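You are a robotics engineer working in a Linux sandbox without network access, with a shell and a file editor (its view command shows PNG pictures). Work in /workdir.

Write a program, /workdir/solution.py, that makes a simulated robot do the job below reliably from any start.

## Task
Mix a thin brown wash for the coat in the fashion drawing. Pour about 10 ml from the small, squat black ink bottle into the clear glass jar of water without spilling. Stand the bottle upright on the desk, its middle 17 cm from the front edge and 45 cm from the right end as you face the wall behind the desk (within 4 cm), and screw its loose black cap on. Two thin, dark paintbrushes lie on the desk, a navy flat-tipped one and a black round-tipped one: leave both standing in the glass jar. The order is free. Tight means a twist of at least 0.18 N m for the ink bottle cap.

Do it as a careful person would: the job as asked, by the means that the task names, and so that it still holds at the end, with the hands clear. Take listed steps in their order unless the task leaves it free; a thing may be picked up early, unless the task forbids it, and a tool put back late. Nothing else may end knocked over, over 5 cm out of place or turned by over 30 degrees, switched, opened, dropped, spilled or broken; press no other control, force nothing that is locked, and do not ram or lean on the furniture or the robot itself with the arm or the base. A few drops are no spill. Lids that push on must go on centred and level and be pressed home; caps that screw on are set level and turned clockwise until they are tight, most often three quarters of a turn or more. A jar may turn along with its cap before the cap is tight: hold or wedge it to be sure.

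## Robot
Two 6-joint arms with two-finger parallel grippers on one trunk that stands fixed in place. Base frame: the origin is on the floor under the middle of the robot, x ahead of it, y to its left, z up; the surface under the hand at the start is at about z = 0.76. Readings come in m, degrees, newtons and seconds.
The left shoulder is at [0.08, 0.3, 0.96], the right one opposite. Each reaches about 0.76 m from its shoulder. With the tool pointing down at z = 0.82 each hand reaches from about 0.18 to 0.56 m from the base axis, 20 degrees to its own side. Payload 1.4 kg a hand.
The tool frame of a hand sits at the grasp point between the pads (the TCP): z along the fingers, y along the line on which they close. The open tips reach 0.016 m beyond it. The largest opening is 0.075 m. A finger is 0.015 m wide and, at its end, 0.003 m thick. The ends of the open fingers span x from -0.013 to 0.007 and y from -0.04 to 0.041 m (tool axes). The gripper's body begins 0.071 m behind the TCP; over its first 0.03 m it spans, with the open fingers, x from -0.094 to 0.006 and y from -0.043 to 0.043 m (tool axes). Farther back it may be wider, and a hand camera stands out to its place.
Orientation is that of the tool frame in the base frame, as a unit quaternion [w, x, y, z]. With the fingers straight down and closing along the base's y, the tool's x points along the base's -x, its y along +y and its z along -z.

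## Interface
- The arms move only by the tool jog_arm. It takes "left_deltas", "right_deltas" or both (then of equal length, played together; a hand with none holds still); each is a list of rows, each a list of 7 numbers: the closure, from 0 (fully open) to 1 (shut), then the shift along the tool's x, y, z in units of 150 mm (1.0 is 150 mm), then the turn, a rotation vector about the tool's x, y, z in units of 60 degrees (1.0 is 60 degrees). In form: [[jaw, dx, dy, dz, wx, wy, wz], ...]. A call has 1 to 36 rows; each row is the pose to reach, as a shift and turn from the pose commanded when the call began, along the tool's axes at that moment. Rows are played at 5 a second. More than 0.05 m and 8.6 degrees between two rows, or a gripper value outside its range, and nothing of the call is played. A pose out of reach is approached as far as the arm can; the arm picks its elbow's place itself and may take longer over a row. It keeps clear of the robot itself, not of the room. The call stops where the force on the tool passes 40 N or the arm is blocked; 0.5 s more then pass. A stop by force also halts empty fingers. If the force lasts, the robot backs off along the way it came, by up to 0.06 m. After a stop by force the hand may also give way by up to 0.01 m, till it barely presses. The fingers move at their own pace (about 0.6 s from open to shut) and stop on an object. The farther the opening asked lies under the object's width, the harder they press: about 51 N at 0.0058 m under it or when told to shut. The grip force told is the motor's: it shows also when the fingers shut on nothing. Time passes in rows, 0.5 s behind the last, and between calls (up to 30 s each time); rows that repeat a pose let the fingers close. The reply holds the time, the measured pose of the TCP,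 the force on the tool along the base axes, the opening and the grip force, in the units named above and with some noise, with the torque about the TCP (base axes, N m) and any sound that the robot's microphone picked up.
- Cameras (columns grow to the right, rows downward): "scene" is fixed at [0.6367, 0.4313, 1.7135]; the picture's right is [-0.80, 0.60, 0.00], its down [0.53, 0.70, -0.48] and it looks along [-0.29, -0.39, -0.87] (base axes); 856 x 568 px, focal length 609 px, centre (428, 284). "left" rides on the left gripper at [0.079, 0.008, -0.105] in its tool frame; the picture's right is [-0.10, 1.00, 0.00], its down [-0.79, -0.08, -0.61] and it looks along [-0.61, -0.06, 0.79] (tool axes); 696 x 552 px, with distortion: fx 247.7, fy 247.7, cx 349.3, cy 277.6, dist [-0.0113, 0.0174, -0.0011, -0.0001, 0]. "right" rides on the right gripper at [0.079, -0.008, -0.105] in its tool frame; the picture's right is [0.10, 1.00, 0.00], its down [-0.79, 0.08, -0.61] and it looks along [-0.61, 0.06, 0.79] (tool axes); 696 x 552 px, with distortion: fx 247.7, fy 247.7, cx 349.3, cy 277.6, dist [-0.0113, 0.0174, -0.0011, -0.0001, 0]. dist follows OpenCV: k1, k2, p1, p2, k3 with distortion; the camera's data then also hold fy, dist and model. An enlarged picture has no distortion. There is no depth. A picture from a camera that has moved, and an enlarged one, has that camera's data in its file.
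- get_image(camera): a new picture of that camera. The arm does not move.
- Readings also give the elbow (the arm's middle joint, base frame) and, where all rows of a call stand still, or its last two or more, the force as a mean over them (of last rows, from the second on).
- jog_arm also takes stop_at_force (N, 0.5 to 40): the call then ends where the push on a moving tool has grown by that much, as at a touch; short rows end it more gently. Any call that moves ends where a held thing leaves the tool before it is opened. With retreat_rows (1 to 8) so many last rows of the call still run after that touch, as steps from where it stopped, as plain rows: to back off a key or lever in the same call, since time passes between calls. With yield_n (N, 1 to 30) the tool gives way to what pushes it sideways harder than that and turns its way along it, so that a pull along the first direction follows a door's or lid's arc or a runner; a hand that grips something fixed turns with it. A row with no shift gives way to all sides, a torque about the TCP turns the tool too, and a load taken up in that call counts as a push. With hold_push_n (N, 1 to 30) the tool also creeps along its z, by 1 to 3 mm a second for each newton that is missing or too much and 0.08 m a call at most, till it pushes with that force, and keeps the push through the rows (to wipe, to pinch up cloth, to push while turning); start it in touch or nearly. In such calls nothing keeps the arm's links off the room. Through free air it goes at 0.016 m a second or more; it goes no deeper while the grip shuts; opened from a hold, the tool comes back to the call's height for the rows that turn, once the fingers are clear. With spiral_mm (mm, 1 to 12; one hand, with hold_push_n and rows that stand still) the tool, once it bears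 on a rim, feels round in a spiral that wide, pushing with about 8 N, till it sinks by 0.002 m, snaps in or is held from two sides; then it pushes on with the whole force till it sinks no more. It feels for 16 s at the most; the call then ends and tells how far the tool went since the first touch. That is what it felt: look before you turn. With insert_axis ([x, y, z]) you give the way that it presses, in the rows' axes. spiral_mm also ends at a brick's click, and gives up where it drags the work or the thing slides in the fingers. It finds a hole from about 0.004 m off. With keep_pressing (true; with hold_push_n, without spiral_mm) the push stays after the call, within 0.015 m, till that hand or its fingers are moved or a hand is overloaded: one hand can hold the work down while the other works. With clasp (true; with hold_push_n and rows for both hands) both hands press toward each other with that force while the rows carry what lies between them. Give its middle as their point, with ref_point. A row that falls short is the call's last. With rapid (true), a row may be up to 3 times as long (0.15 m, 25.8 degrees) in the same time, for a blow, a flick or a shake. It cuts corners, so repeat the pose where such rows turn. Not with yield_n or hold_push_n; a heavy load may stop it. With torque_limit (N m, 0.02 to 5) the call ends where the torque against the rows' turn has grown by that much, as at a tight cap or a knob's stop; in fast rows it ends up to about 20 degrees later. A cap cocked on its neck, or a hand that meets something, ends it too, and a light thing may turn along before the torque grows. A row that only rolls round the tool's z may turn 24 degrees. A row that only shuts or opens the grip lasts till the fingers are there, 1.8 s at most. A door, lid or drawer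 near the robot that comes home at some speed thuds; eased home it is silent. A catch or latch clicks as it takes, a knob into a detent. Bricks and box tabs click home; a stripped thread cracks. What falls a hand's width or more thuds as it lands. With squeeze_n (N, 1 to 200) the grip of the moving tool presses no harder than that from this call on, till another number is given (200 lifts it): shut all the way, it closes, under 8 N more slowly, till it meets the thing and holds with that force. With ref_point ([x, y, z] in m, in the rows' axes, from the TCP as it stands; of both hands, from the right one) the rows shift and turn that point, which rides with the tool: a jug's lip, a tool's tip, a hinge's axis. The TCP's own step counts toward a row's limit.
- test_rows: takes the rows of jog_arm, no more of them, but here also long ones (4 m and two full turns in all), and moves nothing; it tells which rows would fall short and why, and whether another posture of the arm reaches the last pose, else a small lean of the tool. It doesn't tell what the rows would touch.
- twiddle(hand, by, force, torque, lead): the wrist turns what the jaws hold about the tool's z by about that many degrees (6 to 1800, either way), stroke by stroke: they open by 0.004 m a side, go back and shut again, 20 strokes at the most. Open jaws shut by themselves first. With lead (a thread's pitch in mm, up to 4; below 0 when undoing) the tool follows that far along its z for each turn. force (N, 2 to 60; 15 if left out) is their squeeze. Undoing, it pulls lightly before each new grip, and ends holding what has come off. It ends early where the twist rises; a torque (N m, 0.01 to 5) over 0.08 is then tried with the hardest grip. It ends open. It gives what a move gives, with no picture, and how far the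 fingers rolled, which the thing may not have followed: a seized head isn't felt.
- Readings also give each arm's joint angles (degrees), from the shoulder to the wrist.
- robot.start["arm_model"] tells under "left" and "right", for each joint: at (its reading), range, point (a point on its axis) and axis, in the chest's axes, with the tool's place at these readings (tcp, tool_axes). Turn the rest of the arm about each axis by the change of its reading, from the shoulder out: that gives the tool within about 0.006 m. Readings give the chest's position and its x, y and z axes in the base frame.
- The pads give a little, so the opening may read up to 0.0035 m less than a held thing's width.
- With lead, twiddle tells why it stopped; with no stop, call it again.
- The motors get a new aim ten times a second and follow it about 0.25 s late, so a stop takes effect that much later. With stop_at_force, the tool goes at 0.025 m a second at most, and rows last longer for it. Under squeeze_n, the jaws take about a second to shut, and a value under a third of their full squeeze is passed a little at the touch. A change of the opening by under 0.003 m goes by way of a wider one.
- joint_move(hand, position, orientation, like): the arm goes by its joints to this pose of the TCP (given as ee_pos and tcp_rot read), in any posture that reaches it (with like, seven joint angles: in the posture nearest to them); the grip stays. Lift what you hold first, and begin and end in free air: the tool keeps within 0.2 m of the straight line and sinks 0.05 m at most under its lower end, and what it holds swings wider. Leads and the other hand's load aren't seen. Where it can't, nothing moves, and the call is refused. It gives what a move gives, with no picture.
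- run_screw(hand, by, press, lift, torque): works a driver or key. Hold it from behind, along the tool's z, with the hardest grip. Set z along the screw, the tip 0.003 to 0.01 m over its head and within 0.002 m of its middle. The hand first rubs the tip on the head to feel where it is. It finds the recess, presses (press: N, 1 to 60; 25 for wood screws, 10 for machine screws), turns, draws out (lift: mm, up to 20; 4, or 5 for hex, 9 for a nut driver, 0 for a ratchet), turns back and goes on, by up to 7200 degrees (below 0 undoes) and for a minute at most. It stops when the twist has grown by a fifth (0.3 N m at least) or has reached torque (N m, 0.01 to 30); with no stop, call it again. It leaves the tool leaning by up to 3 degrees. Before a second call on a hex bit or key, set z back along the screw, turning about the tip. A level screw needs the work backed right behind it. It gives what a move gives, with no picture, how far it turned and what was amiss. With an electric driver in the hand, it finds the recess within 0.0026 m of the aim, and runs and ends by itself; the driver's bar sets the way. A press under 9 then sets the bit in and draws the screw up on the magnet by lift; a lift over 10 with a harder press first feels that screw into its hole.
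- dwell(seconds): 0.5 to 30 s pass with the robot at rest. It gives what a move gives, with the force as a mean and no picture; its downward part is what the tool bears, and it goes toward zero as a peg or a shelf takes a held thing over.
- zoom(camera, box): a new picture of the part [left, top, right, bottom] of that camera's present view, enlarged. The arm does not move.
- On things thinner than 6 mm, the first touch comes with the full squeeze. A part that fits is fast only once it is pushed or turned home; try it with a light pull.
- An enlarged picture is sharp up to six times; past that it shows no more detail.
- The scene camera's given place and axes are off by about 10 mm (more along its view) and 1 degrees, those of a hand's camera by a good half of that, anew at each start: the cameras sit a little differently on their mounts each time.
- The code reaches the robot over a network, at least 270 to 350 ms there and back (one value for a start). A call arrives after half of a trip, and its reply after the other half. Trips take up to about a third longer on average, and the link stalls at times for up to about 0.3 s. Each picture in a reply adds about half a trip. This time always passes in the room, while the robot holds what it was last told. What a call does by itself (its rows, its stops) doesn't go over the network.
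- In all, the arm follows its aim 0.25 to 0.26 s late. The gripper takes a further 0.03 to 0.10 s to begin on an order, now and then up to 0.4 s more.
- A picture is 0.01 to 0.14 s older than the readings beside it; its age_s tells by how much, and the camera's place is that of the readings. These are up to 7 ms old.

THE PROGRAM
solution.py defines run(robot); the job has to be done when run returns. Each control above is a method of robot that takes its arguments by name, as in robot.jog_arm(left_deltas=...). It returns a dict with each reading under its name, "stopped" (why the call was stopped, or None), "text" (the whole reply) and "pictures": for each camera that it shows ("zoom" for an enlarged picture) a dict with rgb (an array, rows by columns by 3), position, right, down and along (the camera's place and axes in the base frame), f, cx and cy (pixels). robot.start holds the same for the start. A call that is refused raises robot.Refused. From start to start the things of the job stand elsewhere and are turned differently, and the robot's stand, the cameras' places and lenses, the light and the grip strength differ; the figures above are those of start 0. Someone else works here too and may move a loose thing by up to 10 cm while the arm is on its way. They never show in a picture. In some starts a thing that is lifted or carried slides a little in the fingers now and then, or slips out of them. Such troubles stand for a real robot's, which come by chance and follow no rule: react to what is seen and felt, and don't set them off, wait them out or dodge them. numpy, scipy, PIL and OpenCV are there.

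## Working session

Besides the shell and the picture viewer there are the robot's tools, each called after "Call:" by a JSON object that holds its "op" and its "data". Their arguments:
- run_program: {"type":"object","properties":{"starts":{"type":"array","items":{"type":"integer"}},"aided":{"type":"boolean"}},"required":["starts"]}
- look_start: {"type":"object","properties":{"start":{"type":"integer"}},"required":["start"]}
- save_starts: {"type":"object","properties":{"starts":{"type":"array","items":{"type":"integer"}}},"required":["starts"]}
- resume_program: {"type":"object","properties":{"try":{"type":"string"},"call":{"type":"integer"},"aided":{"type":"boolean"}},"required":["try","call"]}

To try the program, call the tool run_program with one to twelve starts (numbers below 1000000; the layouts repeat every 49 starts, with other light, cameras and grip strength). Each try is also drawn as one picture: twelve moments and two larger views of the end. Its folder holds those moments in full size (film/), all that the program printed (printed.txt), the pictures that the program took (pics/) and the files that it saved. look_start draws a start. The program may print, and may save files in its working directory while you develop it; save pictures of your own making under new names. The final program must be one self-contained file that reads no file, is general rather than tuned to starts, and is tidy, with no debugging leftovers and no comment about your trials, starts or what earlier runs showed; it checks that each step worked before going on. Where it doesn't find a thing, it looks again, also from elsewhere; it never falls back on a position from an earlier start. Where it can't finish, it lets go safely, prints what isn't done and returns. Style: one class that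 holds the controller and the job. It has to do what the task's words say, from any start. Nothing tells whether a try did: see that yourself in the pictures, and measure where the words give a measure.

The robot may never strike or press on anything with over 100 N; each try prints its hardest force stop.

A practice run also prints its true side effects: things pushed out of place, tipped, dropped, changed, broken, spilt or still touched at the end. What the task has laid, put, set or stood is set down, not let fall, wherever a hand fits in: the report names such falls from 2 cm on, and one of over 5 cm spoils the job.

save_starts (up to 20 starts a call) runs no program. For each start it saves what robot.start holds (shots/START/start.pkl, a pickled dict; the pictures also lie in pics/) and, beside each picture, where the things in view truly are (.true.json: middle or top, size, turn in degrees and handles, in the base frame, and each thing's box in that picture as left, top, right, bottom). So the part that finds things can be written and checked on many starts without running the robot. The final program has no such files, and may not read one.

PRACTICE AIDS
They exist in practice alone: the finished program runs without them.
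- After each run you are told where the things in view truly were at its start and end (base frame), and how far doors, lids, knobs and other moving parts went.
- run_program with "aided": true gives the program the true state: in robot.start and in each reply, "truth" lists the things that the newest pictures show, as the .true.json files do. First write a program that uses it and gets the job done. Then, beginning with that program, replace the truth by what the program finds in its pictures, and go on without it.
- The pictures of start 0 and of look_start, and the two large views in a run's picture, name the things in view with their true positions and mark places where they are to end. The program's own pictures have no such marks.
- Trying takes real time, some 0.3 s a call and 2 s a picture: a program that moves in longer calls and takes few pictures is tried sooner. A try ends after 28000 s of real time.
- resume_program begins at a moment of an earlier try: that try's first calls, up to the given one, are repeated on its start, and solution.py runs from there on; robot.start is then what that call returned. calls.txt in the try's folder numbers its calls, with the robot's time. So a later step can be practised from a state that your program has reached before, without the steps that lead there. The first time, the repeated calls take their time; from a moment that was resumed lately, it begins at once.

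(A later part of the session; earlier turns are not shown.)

```bash
cd /workdir; ls runs | tail -12; cat runs/034_start166/printed.txt | head -150
```

```text
031_start126
031_start130
031_start141
032_start123
033_start123
034_start159
034_start165
034_start166
034_start178
034_start188
034_start192
034_start193
[60 137s] stock {'jar': [0.468, -0.052, 0.76], 'bottle': [0.536, -0.3, 0.76], 'cap': [0.714, 0.033, 0.76], 'black brush': [0.453, 0.263, 0.762], 'navy brush': [0.467, 0.064, 0.762]} level 0.8224 cap z 1.0
DUMP pour060 after call 60 t 137.3
[60 137s] > pour
[60 137s] > pick right bottle
[61 137s] jar 1 [-0.5  0.4  0.1]
[65 174s] close right bottle  sup 0.99 [ 0.1 -0.1 -1.2] [ 0.  0. -0.] at [ 0.536 -0.3    0.759] tilt 0.0 ([0.54, -0.293, 0.784], -159.0, 0)
[67 178s] close right bottle  sup 0.74 [-0.3  0.1  0.7] [ 0. -0. -0.] at [ 0.536 -0.3    0.759] tilt 0.0 ([0.54, -0.293, 0.784], -159.0, 0)
[74 187s] shut right 0.044 56.0 tip z 10.3
[74 187s] hold right bottle 0.044 56.0 lean 8 F [2.2, -0.5, -0.5]
[75 187s] close right bottle held sup 0.80 [1.7 0.  2.1] [-0. -0. -0.] at [ 0.536 -0.301  0.762] tilt 0.0 ([0.539, -0.294, 0.784], -159.0, 0)
[78 196s] jar 1 [-0.5  0.7  0.1]
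[79 201s] tip (np.float64(-22.5), 55, 0.6) 54.8 lip [  6.1  -1.8 151.9]
[80 201s] close right bottle held sup 0.83 [ -0.5  -0.1 -12.8] [ 0. -0. -0.] at [ 0.525 -0.075  0.884] tilt 54.8 ([0.509, -0.061, 0.898], -89.0, 55)
[81 205s] tip (np.float64(-22.5), 68, 0.3) 67.6 lip [  3.5  -3.  140.7]
[85 212s] tip (np.float64(-22.5), 90.5, 0.5) 90.2 lip [  6.7  -2.  128.4]
[87 216s] close right bottle held sup 0.80 [ 0.1  0.  -0.5] [0. 0. 0.] at [ 0.519 -0.073  0.897] tilt 89.9 ([0.499, -0.057, 0.899], -112.0, 90)
[88 224s] tip (np.float64(-22.5), 0, 0.6) 0.1 lip [-66.1 -42.  162.3]
[88 224s] > put right
[90 232s] close right bottle held sup 0.67 [ 0.4 -0.1 -0.9] [0. 0. 0.] at [ 0.402 -0.212  0.788] tilt 0.2 ([0.404, -0.205, 0.809], 68.0, 3)
[93 238s] press 4 [-5.4, -1.0, 7.5] M [0.18, 0.13, -0.04] z 1.2
[94 240s] press 0.5 [-0.8, -0.1, 1.1] M [0.05, 0.03, -0.01] z 2.6
[94 240s] > let_go right
[96 243s] press 0 [-0.5, -0.4, 0.2] M [0.03, 0.03, 0.0] z 41.3
[98 245s] close right bottle  sup 0.64 [ 0.6 -0.1  0.3] [ 0. -0.  0.] at [ 0.404 -0.215  0.76 ] tilt 0.0 ([0.406, -0.209, 0.784], 67.0, 0)
[100 253s] ink arrived True
DUMP start_cap100 after call 100 t 252.9
[100 253s] > start_cap
[100 253s] > drag_cap left
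[101 253s] jar 1 [27.3 14.7 -0. ]
[101 253s] > observe right
[106 270s] jar 2 [27.4 14.6 -0. ]
[106 270s] JAR MOVED [ 0.495 -0.037  0.76 ] ([0.496, -0.03, 0.814], -121.0, 0)
[110 279s] close left cap  sup 0.51 [-1.5  1.6 -1.3] [ 0.  0. -0.] at [0.713 0.035 0.759] tilt 0.0 ([0.714, 0.042, 0.766], -90.0, 180)
[115 290s] press 2.5 [7.0, -3.8, 0.3] M [0.0, 0.04, 0.0] z 19.3
[118 302s] press 0 [-2.5, 1.9, -0.1] M [-0.03, -0.09, -0.02] z 20.6
[122 308s] close left cap  sup 0.97 [-1.5 -1.2 -1.5] [ 0. -0.  0.] at [0.644 0.061 0.757] tilt 0.0 ([0.642, 0.072, 0.766], -90.0, 180)
[122 308s] > pick left cap
[123 308s] jar 1 [-0.4  1.  -0. ]
[127 315s] close left cap  sup 0.98 [-0.2 -1.1  0. ] [-0. -0. -0.] at [0.643 0.06  0.757] tilt 0.0 ([0.642, 0.072, 0.766], -90.0, 180)
[131 321s] close left cap  sup 0.96 [ 1.  -0.4  3.2] [-0. -0. -0.] at [0.644 0.06  0.76 ] tilt 0.0 ([0.642, 0.072, 0.766], -90.0, 180)
[135 328s] shut left 0.0254 43.7 tip z 10.7
[135 328s] hold left cap 0.0254 43.7 lean 43 F [-0.6, -0.3, 1.0]
[136 328s] close left cap held sup 0.88 [-5.4 -0.  -1. ] [-0.  -0.1  0. ] at [0.642 0.066 0.759] tilt 0.1 ([0.642, 0.072, 0.766], -90.0, 180)
[137 331s] > hand_over left
[139 337s] close left cap held sup 0.98 [ 1.  -0.2 -0.1] [ 0. -0. -0.] at [0.352 0.085 0.933] tilt 78.2 ([0.353, 0.096, 0.932], -21.0, 78)
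[141 344s] close left cap held sup 0.97 [ 0.4 -0.  -0.1] [-0. -0.  0.] at [0.352 0.085 0.933] tilt 78.1 ([0.352, 0.096, 0.932], -21.0, 78)
[148 356s] shut right 0.0254 43.0 tip z 170.4
[148 356s] hold right cap 0.0254 43.0 lean 78 F [0.8, 1.2, -0.6]
[148 356s] > let_go left
[151 365s] > lay_cap_on right
[153 372s] close right cap held sup 1.00 [-0.5  0.2  4.1] [-0.  0.  0.] at [ 0.401 -0.213  0.874] tilt 0.2 ([0.404, -0.209, 0.871], 70.0, 0)
[155 372s] close right bottle  sup 0.86 [-0.4  0.8 -0. ] [0. 0. 0.] at [ 0.404 -0.215  0.76 ] tilt 0.0 ([0.406, -0.209, 0.784], 67.0, 0)
[157 375s] close right bottle  sup 0.61 [ 0.1 -0.8 -0. ] [-0.  0. -0.] at [ 0.405 -0.215  0.76 ] tilt 0.0 ([0.406, -0.209, 0.784], 67.0, 0)
[164 385s] press 6 [-1.1, -1.7, 9.0] M [0.06, 0.11, 0.06] z 55.4
[165 387s] press 10 [-3.4, -1.4, 9.0] M [-0.06, -0.08, -0.03] z 48.3
[165 387s] > turn_cap right
[166 389s] press 14 [-1.3, 0.3, 13.1] M [0.0, -0.07, -0.04] z 47.7
[168 399s] press 0 [-1.1, -0.4, 2.2] M [-0.01, 0.03, 0.02] z 48.5
[168 399s] > let_go right
DUMP run_cap_down170 after call 170 t 402.7
[170 403s] > run_cap_down
[174 412s] close right bottle  sup 0.79 [0.6 0.2 0.6] [-0. -0. -0.] at [ 0.396 -0.218  0.761] tilt 0.0 ([0.399, -0.212, 0.784], 61.0, 0)
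[176 416s] close right bottle  sup 0.74 [0.6 0.5 0.8] [-0. -0. -0.] at [ 0.397 -0.218  0.761] tilt 0.0 ([0.399, -0.212, 0.784], 61.0, 0)
[180 423s] shut right 0.0254 44.3 tip z 40.9
[180 423s] hold right cap 0.0254 44.3 lean 0 F [0.7, 0.4, 0.4]
[180 423s] > turn_cap right
[181 425s] press 14 [-2.5, -1.1, 11.0] M [-0.06, -0.05, -0.04] z 48.7
[183 434s] press 0 [2.3, -0.5, 2.3] M [-0.09, 0.0, 0.06] z 49.9
[183 434s] > let_go right
[186 439s] close right bottle  sup 0.88 [-4.3 -1.1 -0.5] [-0. -0. -0.] at [ 0.387 -0.214  0.759] tilt 0.0 ([0.39, -0.207, 0.784], -9.0, 0)
DUMP tighten_cap186 after call 186 t 438.7
[186 439s] > tighten_cap
[188 444s] jar 1 [-0.1  0.1 -0. ]
[192 454s] close left bottle  sup 0.73 [-0.6  1.   0.1] [-0. -0. -0.] at [ 0.387 -0.213  0.759] tilt 0.0 ([0.39, -0.207, 0.784], -9.0, 0)
[196 462s] close right bottle  sup 0.83 [ 0.4  0.6 -0.1] [-0.  0.  0.] at [ 0.387 -0.213  0.759] tilt 0.0 ([0.39, -0.207, 0.784], -9.0, 0)
[199 467s] close right bottle  sup 0.67 [ 0.   0.8 -0.9] [-0.  0.  0.] at [ 0.387 -0.212  0.759] tilt 0.0 ([0.39, -0.207, 0.784], -9.0, 0)
[201 472s] shut right 0.0258 44.6 tip z 40.7
[205 480s] shut left 0.044 56.3 tip z 12.8
[206 482s] twist 0.19 other -0.05 lead [-0.1 -0.4  0.5 -0.4 -0.6  0.7] [-0.1  0.6 -0.1 -0.  -0.1 -0.3] F [3.4, -1.8, -0.6] [-0.6, 1.2, 2.1] M [-0.06, 0.1, 0.19] open 0.0258 0.044
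[207 483s] twist 0.23 other -0.09 lead [-0.1 -0.3  0.3 -0.  -0.3  0.7] [-0.1  0.6 -0.1 -0.  -0.1 -0.4] F [-0.3, -2.0, 1.4] [-0.7, 2.6, 2.6] M [-0.07, 0.11, 0.23] open 0.0258 0.044
[208 485s] twist 0.27 other -0.15 lead [ 0.1 -0.2  0.4 -0.  -0.3  1.1] [-0.2  0.6 -0.1 -0.  -0.2 -0.5] F [2.3, -2.1, 1.3] [-1.2, 2.1, 1.6] M [-0.12, 0.15, 0.27] open 0.0258 0.044
[209 487s] twist 0.34 other -0.22 lead [-0.1 -0.4  0.7 -0.2 -0.3  1.5] [-0.1  0.6 -0.1 -0.1 -0.2 -0.7] F [2.2, -1.3, 0.9] [1.0, 1.4, 1.8] M [-0.08, 0.13, 0.34] open 0.0258 0.044
[210 488s] twist 0.35 other -0.24 lead [ 0.  -0.2  0.5  0.3 -0.4  1.1] [-0.1  0.6 -0.1 -0.1 -0.3 -0.9] F [3.9, -1.7, 0.3] [0.6, 1.8, 2.1] M [-0.18, 0.13, 0.35] open 0.0258 0.044
[211 490s] twist 0.37 other -0.24 lead [ 0.1 -0.2  0.5 -0.1 -0.4  1.5] [-0.1  0.6 -0.1 -0.1 -0.4 -1. ] F [3.2, -2.4, 0.9] [-0.3, 1.9, 1.1] M [-0.09, 0.17, 0.37] open 0.0258 0.044
[215 498s] shut left 0.0439 55.8 tip z 12.5
[216 500s] twist 0.38 other -0.21 lead [-0.  -0.2  0.4 -0.2 -0.5  1.7] [-0.2  0.6 -0.  -0.  -0.5 -1. ] F [4.1, -1.8, -0.8] [-2.1, 3.7, 1.5] M [0.0, 0.15, 0.38] open 0.0258 0.0439
[223 510s] close right bottle  sup 0.80 [-1.2 -1.6  0.5] [ 0. -0.  0.] at [ 0.386 -0.214  0.759] tilt 0.0 ([0.389, -0.208, 0.784], 11.0, 0)
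DUMP stand_bottle225 after call 225 t 523.2
[225 523s] > stand_bottle
[225 523s] > carry bottle
[225 523s] > pick right bottle
[226 523s] jar 1 [-0.1  0.1 -0. ]
[229 531s] close right bottle  sup 0.95 [-0.   0.4 -0.3] [-0. -0. -0.] at [ 0.386 -0.213  0.759] tilt 0.0 ([0.389, -0.208, 0.784], 11.0, 0)
[233 537s] close right bottle  sup 0.89 [0.4 0.2 0.4] [0. 0. 0.] at [ 0.386 -0.213  0.759] tilt 0.0 ([0.389, -0.208, 0.784], 11.0, 0)
[237 544s] shut right 0.0439 56.1 tip z 8.4
[237 544s] hold right bottle 0.0439 56.1 lean 0 F [1.8, 0.7, 0.7]
[238 544s] close right bottle held sup 0.94 [1.3 0.1 0.6] [-0.  0. -0.] at [ 0.386 -0.214  0.76 ] tilt 0.4 ([0.389, -0.208, 0.784], 11.0, 0)
[239 546s] > put right
[241 550s] close right bottle held sup 0.98 [-0.1  0.   0.1] [-0. -0. -0.] at [ 0.466 -0.156  0.792] tilt 0.1 ([0.468, -0.15, 0.817], 55.0, 0)
[244 556s] press 4 [-6.2, -2.0, 4.0] M [-0.01, 0.07, -0.04] z -2.5
[245 557s] press 0.5 [-0.5, 0.2, 0.8] M [-0.01, 0.06, 0.0] z -0.7
[245 557s] > let_go right
[247 561s] press 0 [-1.5, -0.4, 0.4] M [-0.02, 0.01, 0.03] z 23.8
[249 563s] close right bottle  sup 0.92 [ 0.2 -0.3  0.1] [ 0.  0. -0.] at [ 0.465 -0.156  0.759] tilt 0.0 ([0.467, -0.149, 0.784], 56.0, 0)
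DUMP stand_brush249 after call 249 t 562.9
[249 563s] > stand_brush black brush
[249 563s] > pick left black brush
[251 571s] jar 1 [-0.1  0.1 -0. ]
[256 579s] close left black brush  sup 0.81 [-0.  -0.1 -0.4] [ 0.1 -0.  -0. ] at [0.453 0.264 0.762] tilt 90.0 ([0.53, 0.27, 0.763], 90.0, 90)
[264 591s] press 2.5 [-5.9, 1.5, 0.2] M [-0.01, -0.05, -0.03] z 17.2
[265 593s] press 0 [-10.1, 1.5, 0.6] M [-0.05, -0.05, -0.01] z 17.0
[266 596s] shut left 0.0025 34.5 tip z 3.1
[266 596s] hold left black brush 0.0025 34.5 lean 19 F [1.6, 0.1, 0.2]
[269 605s] swivel [None] None best 0.50 at 0.5 open 0.0025 believed [ 0.496 -0.057  0.963] tilt 15 ([0.497, -0.05, 0.963], 0.0, 15)
[269 605s] > observe right
[274 618s] swivel [None, 'right'] -0.5 best 1.49 at 0.0 open 0.0025 believed [ 0.496 -0.057  0.963] tilt 15 ([0.496, -0.051, 0.963], 0.0, 15)
[275 618s] jar 1 [-0.2  0.1 -0. ]
[277 624s] > let_go left
[280 636s] > observe right
[283 645s] > observe right
[288 662s] standing black brush True tilt 26
DUMP stand_brush288 after call 288 t 661.8
[288 662s] > stand_brush navy brush
[288 662s] > pick left navy brush
[289 662s] jar 1 [-2.1  0.2  0. ]
[292 672s] close left navy brush  sup 0.83 [-0.  -0.5  0.1] [-0.2 -0.   0. ] at [0.467 0.063 0.762] tilt 90.0 ([0.369, 0.07, 0.763], -90.0, 90)
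[297 681s] press 2.5 [-1.5, 1.4, 2.6] M [-0.01, -0.02, 0.03] z 15.9
[298 683s] press 0 [-0.3, -0.2, 0.0] M [0.02, 0.05, 0.0] z 16.1
[299 686s] shut left 0.0028 34.3 tip z 0.2
[299 686s] hold left navy brush 0.0028 34.3 lean 10 F [-0.3, -0.1, -0.1]
[303 699s] swivel [None] None best 0.50 at -1.5 open 0.0028 believed [ 0.485 -0.044  0.99 ] tilt 7 ([0.487, -0.036, 0.987], -14.0, 7)
[303 699s] > observe right
[308 713s] swivel [None, 'right'] -0.75 best 1.49 at -1.0 open 0.0028 believed [ 0.485 -0.044  0.99 ] tilt 7 ([0.487, -0.036, 0.987], -14.0, 7)
[309 713s] jar 1 [-2.2  0.2  0. ]
[314 722s] > let_go left
[317 733s] > observe right
[320 742s] > observe right
[325 755s] standing navy brush True tilt 31
[325 755s] > check_bottle
DUMP stand_bottle326 after call 326 t 755.0
[326 755s] > stand_bottle
The job is done.
[326 755s] END {'cap on', 'cap screwed down', 'black brush in the jar', 'bottle in its place', 'ink poured', 'bottle seen in its place', 'cap tight', 'desk surveyed', 'navy brush in the jar'} [0.169 0.449 0.759]
```

```bash
cd /workdir; wc -l src/*; cat src/80_job.py
```

```text
    81 src/10_head.py
   263 src/20_geom.py
   198 src/30_vision.py
    38 src/40_find.py
   289 src/42_things.py
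   340 src/50_control.py
   225 src/60_survey.py
   355 src/70_handle.py
   560 src/80_job.py
     4 src/90_run.py
  2353 total

    # ------------------------------------------------------------ pouring

    def pouring(self, hand, held, heading, tilt):
        """Tool poses that tip the bottle's mouth down over the jar, away from a heading. While the bottle is
        nearly upright it stays beside the jar, on the shoulder's side."""
        jar, t = self.place('jar'), np.radians(tilt)[..., None]
        home = (shoulder(hand) - jar) * (1, 1, 0)
        beside = max(np.linalg.norm(home) - 0.44, 0.08) * np.maximum(1 - t / np.radians(50), 0) * unit(home)
        height = JAR_HEIGHT + 0.006 + BOTTLE_HEIGHT * np.maximum(np.cos(t), 0) + (BOTTLE_WIDTH / 2 + LIP[0]) * np.sin(t)
        R = rot(EZ, heading) @ rot(EY, -tilt)
        return pose(R, jar + beside + THROW * rot(EZ, heading)[..., 0] + height * EZ - R @ LIP) @ inv(held.T)

    def best_pour(self, hand, held):
        """The score of the best heading to pour from, and that heading."""
        heading, tilt = np.meshgrid(np.arange(-180, 180, 7.5), (0, 15, 30, 45, 60, 75, POUR_TILT + 3), indexing='ij')
        poses = self.pouring(hand, held, heading, tilt)
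        score = self.ease(hand, poses, BOTTLE_WIDTH, ('bottle', 'other'), 0.004, loaded=False)
        score -= np.nan_to_num(np.abs(np.diff(self.solve(hand, poses), axis=1)).max((1, 2))) / 40
        return score.max(), heading[np.argmax(score), 0]

    def pour_plan(self):
        """The hand that pours and its grasp, after bringing the bottle nearer if need be."""
        for _ in range(3):
            plans = []
            for hand, lean in product(SIDE, (-8, 0, 8)):
                poses = self.grasps('bottle', [lean])
                score, grasp = self.best_grasp(hand, 'bottle', poses)
                pour = self.best_pour(hand, self.grasped('bottle', self.where['bottle'], poses[0]))[0]
                plans.append((score + pour - abs(lean) / 30, pour, hand, grasp))
            score, _, hand, grasp = max(plans, key=lambda plan: plan[0])
            if score > -9:
                return hand, grasp
            _, pour, hand, _ = max(plans, key=lambda plan: plan[1])
            if pour < -9:
                break
            self.carry('bottle', *self.working_spots(hand, 'bottle'))
        raise RuntimeError('no hand can pour from the bottle into the jar')

    def tipped(self, hand):
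        return np.degrees(np.arccos(np.clip((self.tcp(hand) @ self.held[hand].T)[2, 2], -1, 1)))

    def tip(self, hand, heading, tilt, speed):
        """Tips the bottle on from where it is."""
        tilts = np.linspace(self.tipped(hand), tilt, 3 + int(abs(tilt - self.tipped(hand))))
        path = self.solve(hand, self.pouring(hand, self.held[hand], np.full(len(tilts), heading), tilts))
        if joint_room(path).min() < -2 or self.follow(hand, np.r_[[self.joints(hand)], path[1:]], speed):
            raise RuntimeError('the bottle cannot be tipped')

    def in_seat(self, hand, seat):
        """Whether the bottle sits as it was grasped. A swivel about the fingers' line hardly changes its outline,
        but it then shows farther across them."""
        return self.measure_held(hand) and abs((inv(seat) @ self.held[hand].T)[0, 3]) < 0.0014

    def bring_to_jar(self, hand):
        """Carries the bottle upright to the jar's side; gives the heading to pour from."""
        for _ in range(4):
            score, heading = self.best_pour(hand, self.held[hand])
            if score < -9:
                break
            self.travel(hand, self.pouring(hand, self.held[hand], heading, np.zeros(())), level=True, speed=0.7)
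            if self.jar_in_place(OTHER[hand]):
                return heading
        raise RuntimeError('the bottle cannot be brought over the jar')

    def tip_out(self, hand, seat):
        """Tips the bottle to the angle at which 10 ml have run out: briskly, as a trickle would creep down its neck.
        Does not begin if the bottle has swivelled in the fingers; tells whether it has sat well to the end."""
        heading = self.bring_to_jar(hand)
        try:
            self.tip(hand, heading, 55, 0.6)
            if not self.in_seat(hand, seat):
                return False
            self.tip(hand, heading, 68, 0.3)
            self.settle(hand, self.pouring(hand, self.held[hand], heading, np.array(68.0)), 0.0015)
            self.tip(hand, heading, POUR_TILT, 0.5)
            self.call('dwell', seconds=3)
            self.pours += 1
            return self.in_seat(hand, seat)
        finally:
            if self.holding(hand):
                self.tip(hand, heading, 0, 0.6)

    def ink_has_arrived(self, helper):
        """Looks whether the water has turned dark or, if the ink is slow to mix, has risen."""
        for views in self.jar_pictures(helper):
            T, support = fit_shape(views, pose(p=self.surface()), SURFACE, (0, 0, 0, 0.5, 0.5, 5), 0.006, 'pale', 0.06)
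            inky = find_inky_water(views, search_plan(self.desk, 0.002, self.surface()), self.level)
            if inky is not None or (support > 0.35 and T[2, 3] > self.level + 0.0006):
                return True
        return False

    def pour(self):
        """Pours, and stands the bottle ready for its cap. Tipping it to the same angle again adds nothing if the ink
        has run out already, so that is done once more at most."""
        hand, grasp = self.pour_plan()
        spots, home = self.capping_spots(), (on_desk(self.place('bottle'))[None], np.zeros(1))
        if self.tip_out(hand, self.pick(hand, 'bottle', grasp)) or self.pours > 1:
            self.done.add('ink poured')
        self.put(hand, *(spots if 'ink poured' in self.done else home))
        self.park(hand)
        if self.pours == 1 and 'ink poured' in self.done and not self.ink_has_arrived(hand):
            self.done.remove('ink poured')

    # ------------------------------------------------------------ fetching the cap

    def drag_cap(self, hand):
        """Draws a far cap nearer, the hand lying on its side and bearing on the far rim with its shut fingers; tells
        whether it could."""
        cap = on_desk(self.place('cap'))
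        toward = heading_of(cap - shoulder(hand))
        heading, lean, roll = grid(toward + np.arange(-45, 46, 7.5), np.arange(40, 63, 2.5), (-90, 90))
        R, way = leaning(heading, lean) @ rot(EZ, roll), rot(EZ, heading)[..., 0]
        poses = pose(R, cap + 0.02 * way + (CAP_HEIGHT + 0.001) * EZ - TIP * R[..., 2])
        waits, ends = shifted(poses, 0.04 * EZ - 0.065 * way), shifted(poses, -DRAG * way)
        stops = np.stack([waits, shifted(poses, 0.015 * EZ), poses, ends], 1)
        score = self.ease(hand, stops, 0, ('desk', 'other', 'cap'))
        track = cap - way[:, None] * np.linspace(0.02, DRAG, 7)[:, None]
        score += np.minimum(self.gap(track, ['cap']) / 0.02, 1).mean(1) - lean / 40 - np.abs(heading - toward) / 60
        if score.max() < -9:
            return False
        k = np.argmax(score)
        self.park(OTHER[hand])
        self.jar_in_place(OTHER[hand])
        begin = self.approach(hand, 'cap', poses[k], 0.04, waits[k])
        self.jaw[hand] = 0
        self.shift(hand, shifted(begin, 0.012 * EZ), tolerance=0.0015, point=TIP * EZ)
        self.shift(hand, begin, 0.15)
        self.bear_down(hand, 2.5)
        self.shift(hand, shifted(self.tcp(hand), -DRAG * way[k]), 0.15)
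        self.bear_down(hand, 0)
        self.shift(hand, shifted(self.tcp(hand), 0.02 * EZ), 0.2)
        self.shift(hand, shifted(self.tcp(hand), 0.02 * EZ - 0.06 * way[k]))
        self.grip(hand, 0.04)
        self.note('cap', shifted(self.where['cap'], (0.02 - CAP_WIDTH / 2 - DRAG) * way[k]))
        self.recheck(hand, 'cap')
        return True

    def meeting(self, hand):
        """A tool pose at which a hand holds out the cap, and one in the cap's frame for the other to take it."""
        other, n = OTHER[hand], 40000
        R = leaning(self.random.uniform(-150, 150, n), self.random.uniform(0, 100, n))
        gives = pose(R @ rot(EZ, self.random.uniform(-180, 180, n)),
                     self.random.uniform((0.24, -0.16, DESK + 0.04), (0.55, 0.16, DESK + 0.19), (n, 3)))
        takes = pose(rot(EZ, self.random.choice((-90, 90), n)), (CAP_HEIGHT - TIP) * EZ)
        q, p = (self.solve(arm, np.stack([T, backed(T, 0.05)], 1))
                for arm, T in ((hand, gives), (other, gives @ self.held[hand].T @ takes)))
        rough = np.minimum(np.minimum(joint_room(q).min(1), joint_room(p).min(1)) / 15, 1)
        rough = np.where(rough > 0.2, rough + 3 * (DESK - gives[:, 2, 3]), -99)
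        best = np.argsort(-rough)[:300]
        room = np.minimum(self.room(hand, q[best].reshape(-1, 6), ignore=('other',)),
                          self.room(other, p[best].reshape(-1, 6), 0.045, ('other',))).reshape(len(best), -1).min(1)
        score = rough[best] + np.where(room > 0.01, np.minimum(room / 0.03, 1), -99)
        for k in best[np.argsort(-score)[:np.sum(score > -9)]]:
            if min(self.room(other, p[k], 0.045, loaded=False, other=mine).min() for mine in q[k]) > 0.002:
                return gives[k], takes[k]
        raise RuntimeError('the hands find no place to meet')

    def hand_over(self, hand):
        """Passes the cap to the other hand, which takes it from its closed top."""
        other, held = OTHER[hand], self.held[hand]
        give, take = self.meeting(hand)
        self.travel(hand, give)
        self.measure_held(hand)
        self.jaw[other] = CAP_WIDTH + 0.02
        self.travel(other, backed(self.tcp(hand) @ held.T @ take, 0.05))
        self.measure_held(hand)
        T = self.tcp(hand) @ held.T
        self.shift(other, backed(T @ take, 0.025), tolerance=0.0015)
        self.shift(other, T @ take, 0.25, tolerance=0.0008)
        self.hold(other, 'cap', T, cap_at(on_desk((0, 0), CAP_HEIGHT)))
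        self.let_go(hand)
        self.shift(hand, backed(self.tcp(hand), 0.05))
        self.check_hold(other)
        self.park(hand)

    def turn_cap_over(self, hand):
        """Gets a cap that lies open side up into a hand, by way of the other; tells whether they could reach it."""
        for _ in range(3):
            score, grasp = self.best_grasp(OTHER[hand], 'cap', self.grasps('cap', np.arange(0, 48, 2.5)))
            if score > 0:
                self.pick(OTHER[hand], 'cap', grasp)
                self.hand_over(OTHER[hand])
                return True
            if not self.drag_cap(OTHER[hand]):
                break
        return False

    def fetch_cap(self, hand):
        """Gets the cap into a hand, open side away from it."""
        self.place('cap')
        if self.where['cap'][2, 2] > 0:
            if self.turn_cap_over(hand):
                return
            if not self.turn_cap_over(OTHER[hand]):
                raise RuntimeError('the cap is out of reach')
            self.put(OTHER[hand], *self.working_spots(hand, 'cap'))
        for _ in range(3):
            score, grasp = self.best_grasp(hand, 'cap', self.grasps('cap', [0]))
            if score > 0:
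                return self.pick(hand, 'cap', grasp)
            self.carry('cap', *self.working_spots(hand, 'cap'))
        raise RuntimeError('the cap cannot be grasped')

    # ------------------------------------------------------------ screwing the cap on

    def capping_spots(self):
        """Spots near the goal where the cap can be screwed on, if possible also tightened, and how good they are."""
        near = nearer_hand(apply(self.desk, GOAL))
        for hand in (near, OTHER[near]):
            spots, bonus = self.working_spots(hand, 'bottle')
            if len(spots):
                return self.bracing_spots(spots, bonus)
        raise RuntimeError('there is no free place for the bottle')

    def capping_plan(self):
        """The hand that turns the cap, its heading at the start of a stroke, and the stroke's angle."""
        for _ in range(3):
            spot = on_desk(self.place('bottle'))
            plans = [(hand, *(values[0] for values in self.sweeps(hand, spot[None]))) for hand in SIDE]
            plans = [plan for plan in plans if plan[2] >= 90]
            if plans:
                return max(plans, key=lambda plan: plan[0] == nearer_hand(apply(self.desk, GOAL)))
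            self.carry('bottle', *self.capping_spots())
        raise RuntimeError('no hand can turn the cap')

    def over_neck(self, hand, heading, height):
        """The tool pose that holds the cap level over the bottle, with its top at a height."""
        return cap_at(on_desk(self.place('bottle'), height), heading) @ inv(self.held[hand].T)

    def lay_cap_on(self, hand, heading):
        """Lays the cap on the bottle's neck; tells whether it has gone over it."""
        self.travel(hand, self.over_neck(hand, heading, 0.12))
        if not self.measure_held(hand):
            raise RuntimeError('the cap does not sit well in the hand')
        self.look(hand)
        self.recheck(hand, 'bottle')
        self.shift(hand, self.over_neck(hand, heading, 0.085), 0.6)
        self.recheck(hand, 'bottle')
        rim = apply(self.held[hand].T, CAP_HEIGHT * EZ)
        self.shift(hand, self.over_neck(hand, heading, 0.065), tolerance=0.0006, point=rim)
        self.shift(hand, self.over_neck(hand, heading, 0.053), 0.15)
        self.bear_down(hand, 6)
        self.bear_down(hand, 10)
        if (self.tcp(hand) @ self.held[hand].T)[2, 3] > DESK + 0.0565:
            self.bear_down(hand, 0)
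            self.shift(hand, self.over_neck(hand, heading, 0.1), 0.3)
            return False
        return True

    def turn_cap(self, hand, heading, sweep):
        """Turns the cap clockwise, pressing on it so that the desk holds the bottle, and lets go of it.
        Where a jolt stops the arm, it goes on from there."""
        held, angle = self.held[hand], 0
        try:
            for _ in range(4):
                self.bear_down(hand, 14)
                top = (self.tcp(hand) @ held.T)[:3, 3]
                poses = cap_at(top, heading - np.linspace(angle, sweep, 60)) @ inv(held.T)
                stopped = self.follow(hand, self.solve(hand, poses))
                angle = wrap(heading - sweep / 2 - heading_of(-(self.tcp(hand) @ held.T)[:3, 0])) + sweep / 2
                if not stopped or angle > sweep - 10:
                    return
            raise RuntimeError('the cap cannot be turned')
        finally:
            self.turned += angle
            self.bear_down(hand, 0)
            self.note('bottle', pose(p=on_desk((self.tcp(hand) @ held.T)[:3, 3])))
            self.let_go(hand)
            self.slide(hand, hover(self.tcp(hand)))

    def start_cap(self):
        """Sets the cap on the bottle and gives it its first turn."""
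        hand, heading, sweep = self.capping_plan()
        self.fetch_cap(hand)
        if not any(self.lay_cap_on(hand, heading) for _ in range(3)):
            raise RuntimeError('the cap does not go over the neck')
        self.done.add('cap on')
        self.turn_cap(hand, heading, sweep)

    def run_cap_down(self):
        """Turns the cap to the end of its thread, where the bottle begins to turn along."""
        while self.turned < THREAD:
            hand, heading, sweep = self.capping_plan()
            self.park(OTHER[hand])
            grasp = cap_at(on_desk(self.place('bottle'), CAPPED_HEIGHT - BITE + TIP), heading)
            self.close_in(hand, 'bottle', grasp, CAP_WIDTH + CLEARANCE)
            self.hold(hand, 'cap', cap_at(self.place('bottle') + CAPPED_HEIGHT * EZ))
            self.turn_cap(hand, heading, min(sweep, THREAD + 15 - self.turned))
        self.recheck(hand, 'bottle')
        self.done.add('cap screwed down')

    # ------------------------------------------------------------ tightening the cap

    def best_brace(self, spot):
        """How well one hand can turn the cap of a bottle at a spot while the other, facing it, holds the body:
        the score, the turning hand, its tool pose at the start of a stroke, and the other's tool pose."""
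        heading, lean, low = grid(np.arange(-180, 180, 7.5), (-30, -40), (50, 54))
        R = leaning(heading + np.array([[STROKE], [-STROKE]]), lean)
        first, last = pose(R, spot + 0.0425 * EZ - TIP * R[..., 2])
        holds = pinches(spot + 0.01 * EZ - 0.004 * rot(EZ, heading)[..., 0], leaning(heading, low))
        turns, holds = np.stack([first, last, hover(first)], 1), np.stack([holds, aside(holds), hover(holds)], 1)
        plans = []
        for hand in SIDE:
            score = self.ease(OTHER[hand], holds, BOTTLE_WIDTH + 0.02, ('bottle', 'other', 'desk'))
            good = np.nonzero(score > 0)[0]
            if len(good):
                score[good] += self.ease(hand, turns[good], CAP_WIDTH + 0.014, ('bottle', 'other'), 0.005, loaded=False)
            plans += [(score[k] - 2, hand, k) for k in good if score[k] > 0]
        for score, hand, k in sorted(plans, reverse=True)[:12]:
            q, p = self.solve(hand, turns[k]), self.solve(OTHER[hand], holds[k])
            if all(self.room(hand, q[:n], CAP_WIDTH, ('bottle', 'fingers'), False, p[j]).min() > 0.002
                   for n, j in ((2, 0), (3, 1))):
                return score, hand, first[k], holds[k, 0]
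        return -99, None, None, None

    def bracing_spots(self, spots, bonus):
        """The best few of some spots, near the goal, at which the cap can be tightened; all if there is none."""
        far = np.linalg.norm(spots - apply(self.desk, GOAL), axis=1)
        bonus = bonus - 4 * far + 1.5 * (far < 0.021)
        good = list(islice((k for k in np.argsort(-bonus)[:150] if self.best_brace(spots[k])[0] > 0.8), 3))
        return (spots[good], bonus[good]) if good else (spots, bonus)

    def twist(self, hand):
        return self.now[hand + '_torque'][2]

    def ratchet(self, hand):
        """Turns the cap while the other hand holds the bottle, and back with the bottle let go, till two strokes
        in a row have ended at the twist of a tight cap."""
        other, begin, tight = OTHER[hand], self.tcp(hand), 0
        angles = np.linspace(0, 2 * STROKE, 29)
        path = self.solve(hand, pivot(rot(EZ, -angles), apply(begin, TIP * EZ)) @ begin)
        for _ in range(18):
            self.shut(other, 'bottle', BOTTLE_WIDTH)
            for k in range(0, 28, 4):
                if self.follow(hand, path[k:k + 5], 0.3) or self.twist(hand) > TIGHT:
                    break
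            tight = tight + 1 if self.twist(hand) > TIGHT else 0
            self.send(hand, [self.joints(hand)] * 2)
            self.grip(other, BOTTLE_WIDTH + 0.014)
            if tight == 2:
                return
            self.follow(hand, path[k + 4::-1], 0.6)
        raise RuntimeError('the cap does not get tight')

    def tighten_cap(self):
        for _ in range(3):
            score, hand, turn, hold = self.best_brace(on_desk(self.place('bottle')))
            if score > -9:
                break
            spots = self.free_spots('bottle')
            self.carry('bottle', *self.bracing_spots(spots, np.zeros(len(spots))))
        else:
            raise RuntimeError('the hands cannot both reach the bottle')
        other, turn = OTHER[hand], inv(self.where['bottle']) @ turn
        self.park(hand)
        self.jar_in_place(hand)
        hold = self.approach(other, 'bottle', hold, BOTTLE_WIDTH + 0.02)
        self.shift(other, aside(hold))
        self.close_in(hand, 'bottle', self.where['bottle'] @ turn, CAP_WIDTH + 0.014)
        try:
            self.shut(hand, 'cap', CAP_WIDTH)
            self.shift(other, hold, 0.25, tolerance=0.001, point=TIP * EZ)
            self.ratchet(hand)
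            self.done.add('cap tight')
        finally:
            self.grip(other, BOTTLE_WIDTH + 0.02)
            self.slide(other, aside(hold))
            self.grip(hand, CAP_WIDTH + 0.014)
            self.slide(hand, hover(self.tcp(hand)))
        self.recheck(hand, 'bottle')
        self.park_both(hand)

    def stand_bottle(self):
        offsets = np.stack(grid(*[np.linspace(-0.016, 0.016, 5)] * 2, [0]), -1)
        for _ in range(4):
            if np.linalg.norm((self.place('bottle') - apply(self.desk, GOAL))[:2]) < 0.027:
                return self.done.add('bottle in its place')
            self.carry('bottle', apply(self.desk, GOAL + offsets), -100 * np.linalg.norm(offsets, axis=1))
        raise RuntimeError('the bottle cannot be brought to its place')

    def check_bottle(self):
        """Looks whether the bottle has stayed in its place, and puts it back if it has been moved."""
        before = self.place('bottle')
        self.park_both('right')
        for views in self.pictures(nearer_hand(before), around(before + 0.03 * EZ, 0.025)):
            foot = find_bottle(views, search_plan(self.desk, 0.002, before), self.shape('bottle'))
            if foot is not None:
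                if np.linalg.norm(foot - before) > 0.006:
                    self.note('bottle', pose(p=foot))
                self.stand_bottle()
                return self.done.add('bottle seen in its place')
        raise RuntimeError('the bottle is not where it was')

    # ------------------------------------------------------------ the brushes

    def dips(self):
        """Poses of a brush that stands in the jar, leaning a little toward the rim, spun about itself in every way."""
        azimuth, tilt, spin = grid(np.arange(0, 360, 45), (7, 15, 23), HEADINGS)
        tips = self.place('jar') - 0.065 * np.tan(np.radians(tilt))[:, None] * rot(EZ, azimuth)[..., 0]
        return pose(rot(EZ, azimuth) @ rot(EY, tilt) @ rot(EZ, spin - azimuth), tips + (JAR_FLOOR + 0.002) * EZ)

    def best_dip(self, hand, held):
        """The score of the best way to stand a brush in the jar, and the tool's poses above and in it. It is better
        upright, and held so that the other hand's camera would see it swivel."""
        dips, jar = self.dips(), self.place('jar')
        inside = dips @ inv(held.T)
        poses = np.stack([shifted(inside, jar + (JAR_HEIGHT + 0.02) * EZ - dips[:, :3, 3]), inside], 1)
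        bonus = np.minimum(np.abs(inside[:, :3, 1] @ unit(jar - shoulder(OTHER[hand]))), 0.7) - tilt_of(dips) / 60
        rough = np.minimum(joint_room(self.solve(hand, poses)).min(1) / 15, 1) + bonus
        best = np.argsort(-rough + self.random.uniform(0, 0.3, len(rough)))[:60]
        score = self.ease(hand, poses[best], 0.02, ('other',), 0.005, loaded=False) + bonus[best]
        return score.max(), poses[best[np.argmax(score)]]

    def brush_grips(self, name):
        """The grasps with which a brush can be stood in the jar, wherever it lies, as score, hand and tool pose."""
        grasps, grips = self.grasps(name, np.arange(-30, 51, 10)), []
        for hand, grasp in product(SIDE, grasps[(inv(self.where[name]) @ grasps)[:, 2, 3] > 0.11]):
            score = self.best_dip(hand, self.grasped(name, self.where[name], grasp))[0] - tilt_of(grasp) / 100
            if score > -9:
                grips.append((score, hand, grasp))
        return sorted(grips, key=lambda grip: -grip[0])

    def brush_ease(self, hand, grasps):
        return self.ease(hand, np.stack([grasps, hover(grasps)], 1), 2 * BRUSH_RADIUS + CLEARANCE, ('desk', 'other'))

    def brush_plan(self, name):
        """The hand and the grasp that take a brush to the jar, after laying it down anew if need be."""
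        for _ in range(3):
            grips = self.brush_grips(name)
            if not grips:
                break
            scores = [score + self.brush_ease(hand, grasp[None])[0] for score, hand, grasp in grips]
            if max(scores) > -9:
                return grips[np.argmax(scores)][1:]
            spots = self.free_spots(name)
            moves, bonus = placings(spots) @ pose(p=self.place(name) * (-1, -1, 0)), -9.0
            for score, hand, grasp in grips[:4]:
                ease = np.full(len(moves), -99.0)
                best = np.argsort(-joint_room(self.solve(hand, hover(moves @ grasp))))[:1000]
                ease[best] = self.brush_ease(hand, moves[best] @ grasp)
                bonus = np.maximum(bonus, score + 2 * ease)
            self.carry(name, spots, bonus.reshape(len(spots), -1))
        raise RuntimeError(f'no hand can take the {name} to the jar')

    def see_standing(self, name):
        """Looks whether a brush stands in the jar; it then becomes an obstacle."""
        jar = self.place('jar')
        hand = nearer_hand(jar)
        self.posts['handles'], views = (jar, 0.075, DESK + BRUSHES[name][3]), []
        try:
            self.park(OTHER[hand])
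            for _ in range(2):
                views += filter(None, [self.observe(hand, jar + 0.12 * EZ, views)])
            self.park(hand)
        finally:
            del self.posts['handles']
        views.append(self.zoom('scene', around(jar + 0.12 * EZ, 0.12), 140))
        T = find_standing([view for view in views if view is not None], jar, name)
        if T is not None:
            self.standing[name] = inv(self.where['jar']) @ T
            self.note('jar', self.where['jar'])
        return T is not None

    def hangs_true(self, hand):
        """Looks whether a brush sits in the fingers as it did; if it has swivelled, its new seat is noted."""
        self.check_hold(hand)
        held, tool = self.held[hand], self.tcp(hand)
        along = np.linspace(BRUSHES[held.name][1], apply(inv(held.T), TIP * EZ)[2] - 0.03, 12)
        for views in self.pictures(OTHER[hand], apply(tool @ held.T, along[:, None] * EZ), tool[:3, 1]):
            swivel = find_swivel(views, tool, held.T, along)
            if swivel is not None and abs(swivel) > 3:
                held.T = pivot(rot(EY, swivel), TIP * EZ) @ held.T
            if swivel is not None:
                return abs(swivel) <= 3
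        return True

    def hang_over_jar(self, hand, name):
        """Brings a brush over the jar's mouth; gives the tool's poses there and in the jar."""
        for _ in range(4):
            score, (above, inside) = self.best_dip(hand, self.held[hand])
            if score < -9:
                break
            self.travel(hand, above, speed=0.8)
            if self.hangs_true(hand) and self.jar_in_place(OTHER[hand]):
                self.check_hold(hand)
                return above, inside
        raise RuntimeError(f'the {name} cannot be brought over the jar')

    def dip_brush(self, name):
        """Takes a brush off the desk, lowers it into the jar, lets go and draws the hand up along it."""
        hand, grasp = self.brush_plan(name)
        self.pick(hand, name, grasp)
        above, inside = self.hang_over_jar(hand, name)
        self.settle(hand, above, 0.002)
        if self.slide(hand, inside, 0.35, tolerance=0.002):
            self.shift(hand, above)
            raise RuntimeError(f'the {name} does not go into the jar')
        self.let_go(hand)
        self.shift(hand, above, 0.35)

    def stand_brush(self, name):
        if name in self.where or not self.see_standing(name):
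            self.dip_brush(name)
            if not self.see_standing(name):
                raise RuntimeError(f'the {name} is not to be seen in the jar')
        self.done.add(f'{name} in the jar')

    # ------------------------------------------------------------ the job

    def recover(self):
        """Sets down what the hands hold and draws them back; where the things are has to be seen anew."""
        for hand in sorted(SIDE, key=self.holding):
            self.anchor(hand)
            if self.holding(hand) and self.held[hand].name == 'cap' and 'cap on' in self.done:
                self.let_go(hand)
            if self.holding(hand):
                if not self.held[OTHER[hand]]:
                    self.park(OTHER[hand])
                spots = self.free_spots(self.held[hand].name)
                self.put(hand, spots, -5 * np.linalg.norm(spots - self.tcp(hand)[:3, 3], axis=1))
            elif self.room(hand, self.joints(hand))[0] < 0.02:
                self.slide(hand, hover(self.tcp(hand)))
        self.park_both('right')
        self.where.clear()
        self.troubled = False

    def attempt(self, step, *arguments):
        """Runs a step, after clearing up behind one that failed; tells whether it went without trouble."""
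        try:
            if self.troubled:
                self.recover()
            step(*arguments)
        except (RuntimeError, ValueError, LookupError, cv2.error, self.robot.Refused) as trouble:
            print(f'Trouble: {trouble}.')
            self.troubled = True
        return not self.troubled

    def begin(self):
        self.take_stock(self.survey())
        self.done.add('desk surveyed')

    def work(self):
        steps = (('desk surveyed', None, self.begin),
                 ('ink poured', 'desk surveyed', self.pour),
                 ('cap on', 'desk surveyed', self.start_cap),
                 ('cap screwed down', 'cap on', self.run_cap_down),
                 ('cap tight', 'cap screwed down', self.tighten_cap),
                 ('bottle in its place', 'desk surveyed', self.stand_bottle),
                 *((f'{name} in the jar', 'desk surveyed', self.stand_brush, name) for name in BRUSHES),
                 ('bottle seen in its place', 'bottle in its place', self.check_bottle))
        for goal, need, *step in steps:
            for _ in range(6):
                if goal not in self.done and need in self.done | {None} and self.now['time_s'] < PATIENCE:
                    self.attempt(*step)
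        for _ in range(3):
            if self.attempt(self.park_both, 'right'):
                break
        missing = [step[0] for step in steps if step[0] not in self.done]
        print('Not done: ' + ', '.join(missing) + '.' if missing else 'The job is done.')
```

```bash
cd /workdir; ls runs/034_start166 runs/034_start166/pics runs/034_start166/film | head -150; sed -n 75,104p runs/034_start166/calls.txt | cut -c1-260
```

```text
runs/034_start166:
c065_0_bottl.png
c067_0_bottl.png
c075_0_bottl.png
c080_0_bottl.png
c087_0_bottl.png
c090_0_bottl.png
c098_0_bottl.png
c110_0_cap.png
c122_0_cap.png
c127_0_cap.png
c131_0_cap.png
c136_0_cap.png
c139_0_cap.png
c141_0_cap.png
c153_0_cap.png
c155_0_bottl.png
c157_0_bottl.png
c174_0_bottl.png
c176_0_bottl.png
c186_0_bottl.png
c192_0_bottl.png
c196_0_bottl.png
c199_0_bottl.png
c223_0_bottl.png
c229_0_bottl.png
c233_0_bottl.png
c238_0_bottl.png
c241_0_bottl.png
c249_0_bottl.png
c256_0_black.png
c292_0_navy .png
calls.txt
film
film.png
pics
pour060.key
pour060.pkl
printed.txt
run_cap_down170.key
run_cap_down170.pkl
solution.py
stand_bottle225.key
stand_bottle225.pkl
stand_bottle326.key
stand_bottle326.pkl
stand_brush249.key
stand_brush249.pkl
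stand_brush288.key
stand_brush288.pkl
start_cap100.key
start_cap100.pkl
swivel269.pkl
swivel274.pkl
swivel303.pkl
swivel308.pkl
tighten_cap186.key
tighten_cap186.pkl

runs/034_start166/film:
00_0s.png
01_21s.png
02_47s.png
03_91s.png
04_119s.png
05_178s.png
06_224s.png
07_285s.png
08_356s.png
09_493s.png
10_618s.png
11_757s.png

runs/034_start166/pics:
000_left.json
000_left.png
000_right.json
000_right.png
000_scene.json
000_scene.png
009_scene.json
009_scene.png
010_zoom.json
010_zoom.png
011_zoom.json
011_zoom.png
012_zoom.json
012_zoom.png
013_zoom.json
013_zoom.png
014_zoom.json
014_zoom.png
015_zoom.json
015_zoom.png
019_left.json
019_left.png
023_left.json
023_left.png
027_left.json
027_left.png
031_left.json
031_left.png
035_left.json
035_left.png
039_left.json
039_left.png
043_left.json
043_left.png
050_right.json
050_right.png
054_right.json
054_right.png
058_right.json
058_right.png
062_right.json
062_right.png
066_right.json
066_right.png
070_right.json
070_right.png
076_right.json
076_right.png
080_zoom.json
080_zoom.png
084_right.json
084_right.png
085_zoom.json
085_zoom.png
088_zoom.json
088_zoom.png
097_zoom.json
097_zoom.png
100_zoom.json
100_zoom.png
103_zoom.json
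103_zoom.png
111_zoom.json
111_zoom.png
115_zoom.json
115_zoom.png
124_zoom.json
124_zoom.png
127_zoom.json
127_zoom.png
128_zoom.json
128_zoom.png
131_right.json
131_right.png
132_zoom.json
132_zoom.png
75 187.7 s zoom
76 190.1 s jog_arm
77 196.3 s jog_arm
78 196.6 s zoom
79 201.3 s jog_arm
80 201.6 s zoom
81 205.0 s jog_arm
82 206.1 s jog_arm
83 207.2 s jog_arm
84 208.2 s jog_arm
85 212.5 s jog_arm
86 216.3 s dwell
87 216.7 s zoom
88 224.2 s jog_arm
89 232.1 s jog_arm
90 232.5 s zoom
91 234.6 s jog_arm
92 236.5 s jog_arm
93 238.1 s jog_arm
94 239.5 s jog_arm
95 241.4 s jog_arm
96 242.8 s jog_arm
97 245.1 s jog_arm
98 245.4 s zoom
99 252.9 s jog_arm
100 253.3 s zoom
101 254.1 s zoom
102 260.5 s jog_arm
103 262.0 s dwell
104 262.3 s get_image
```

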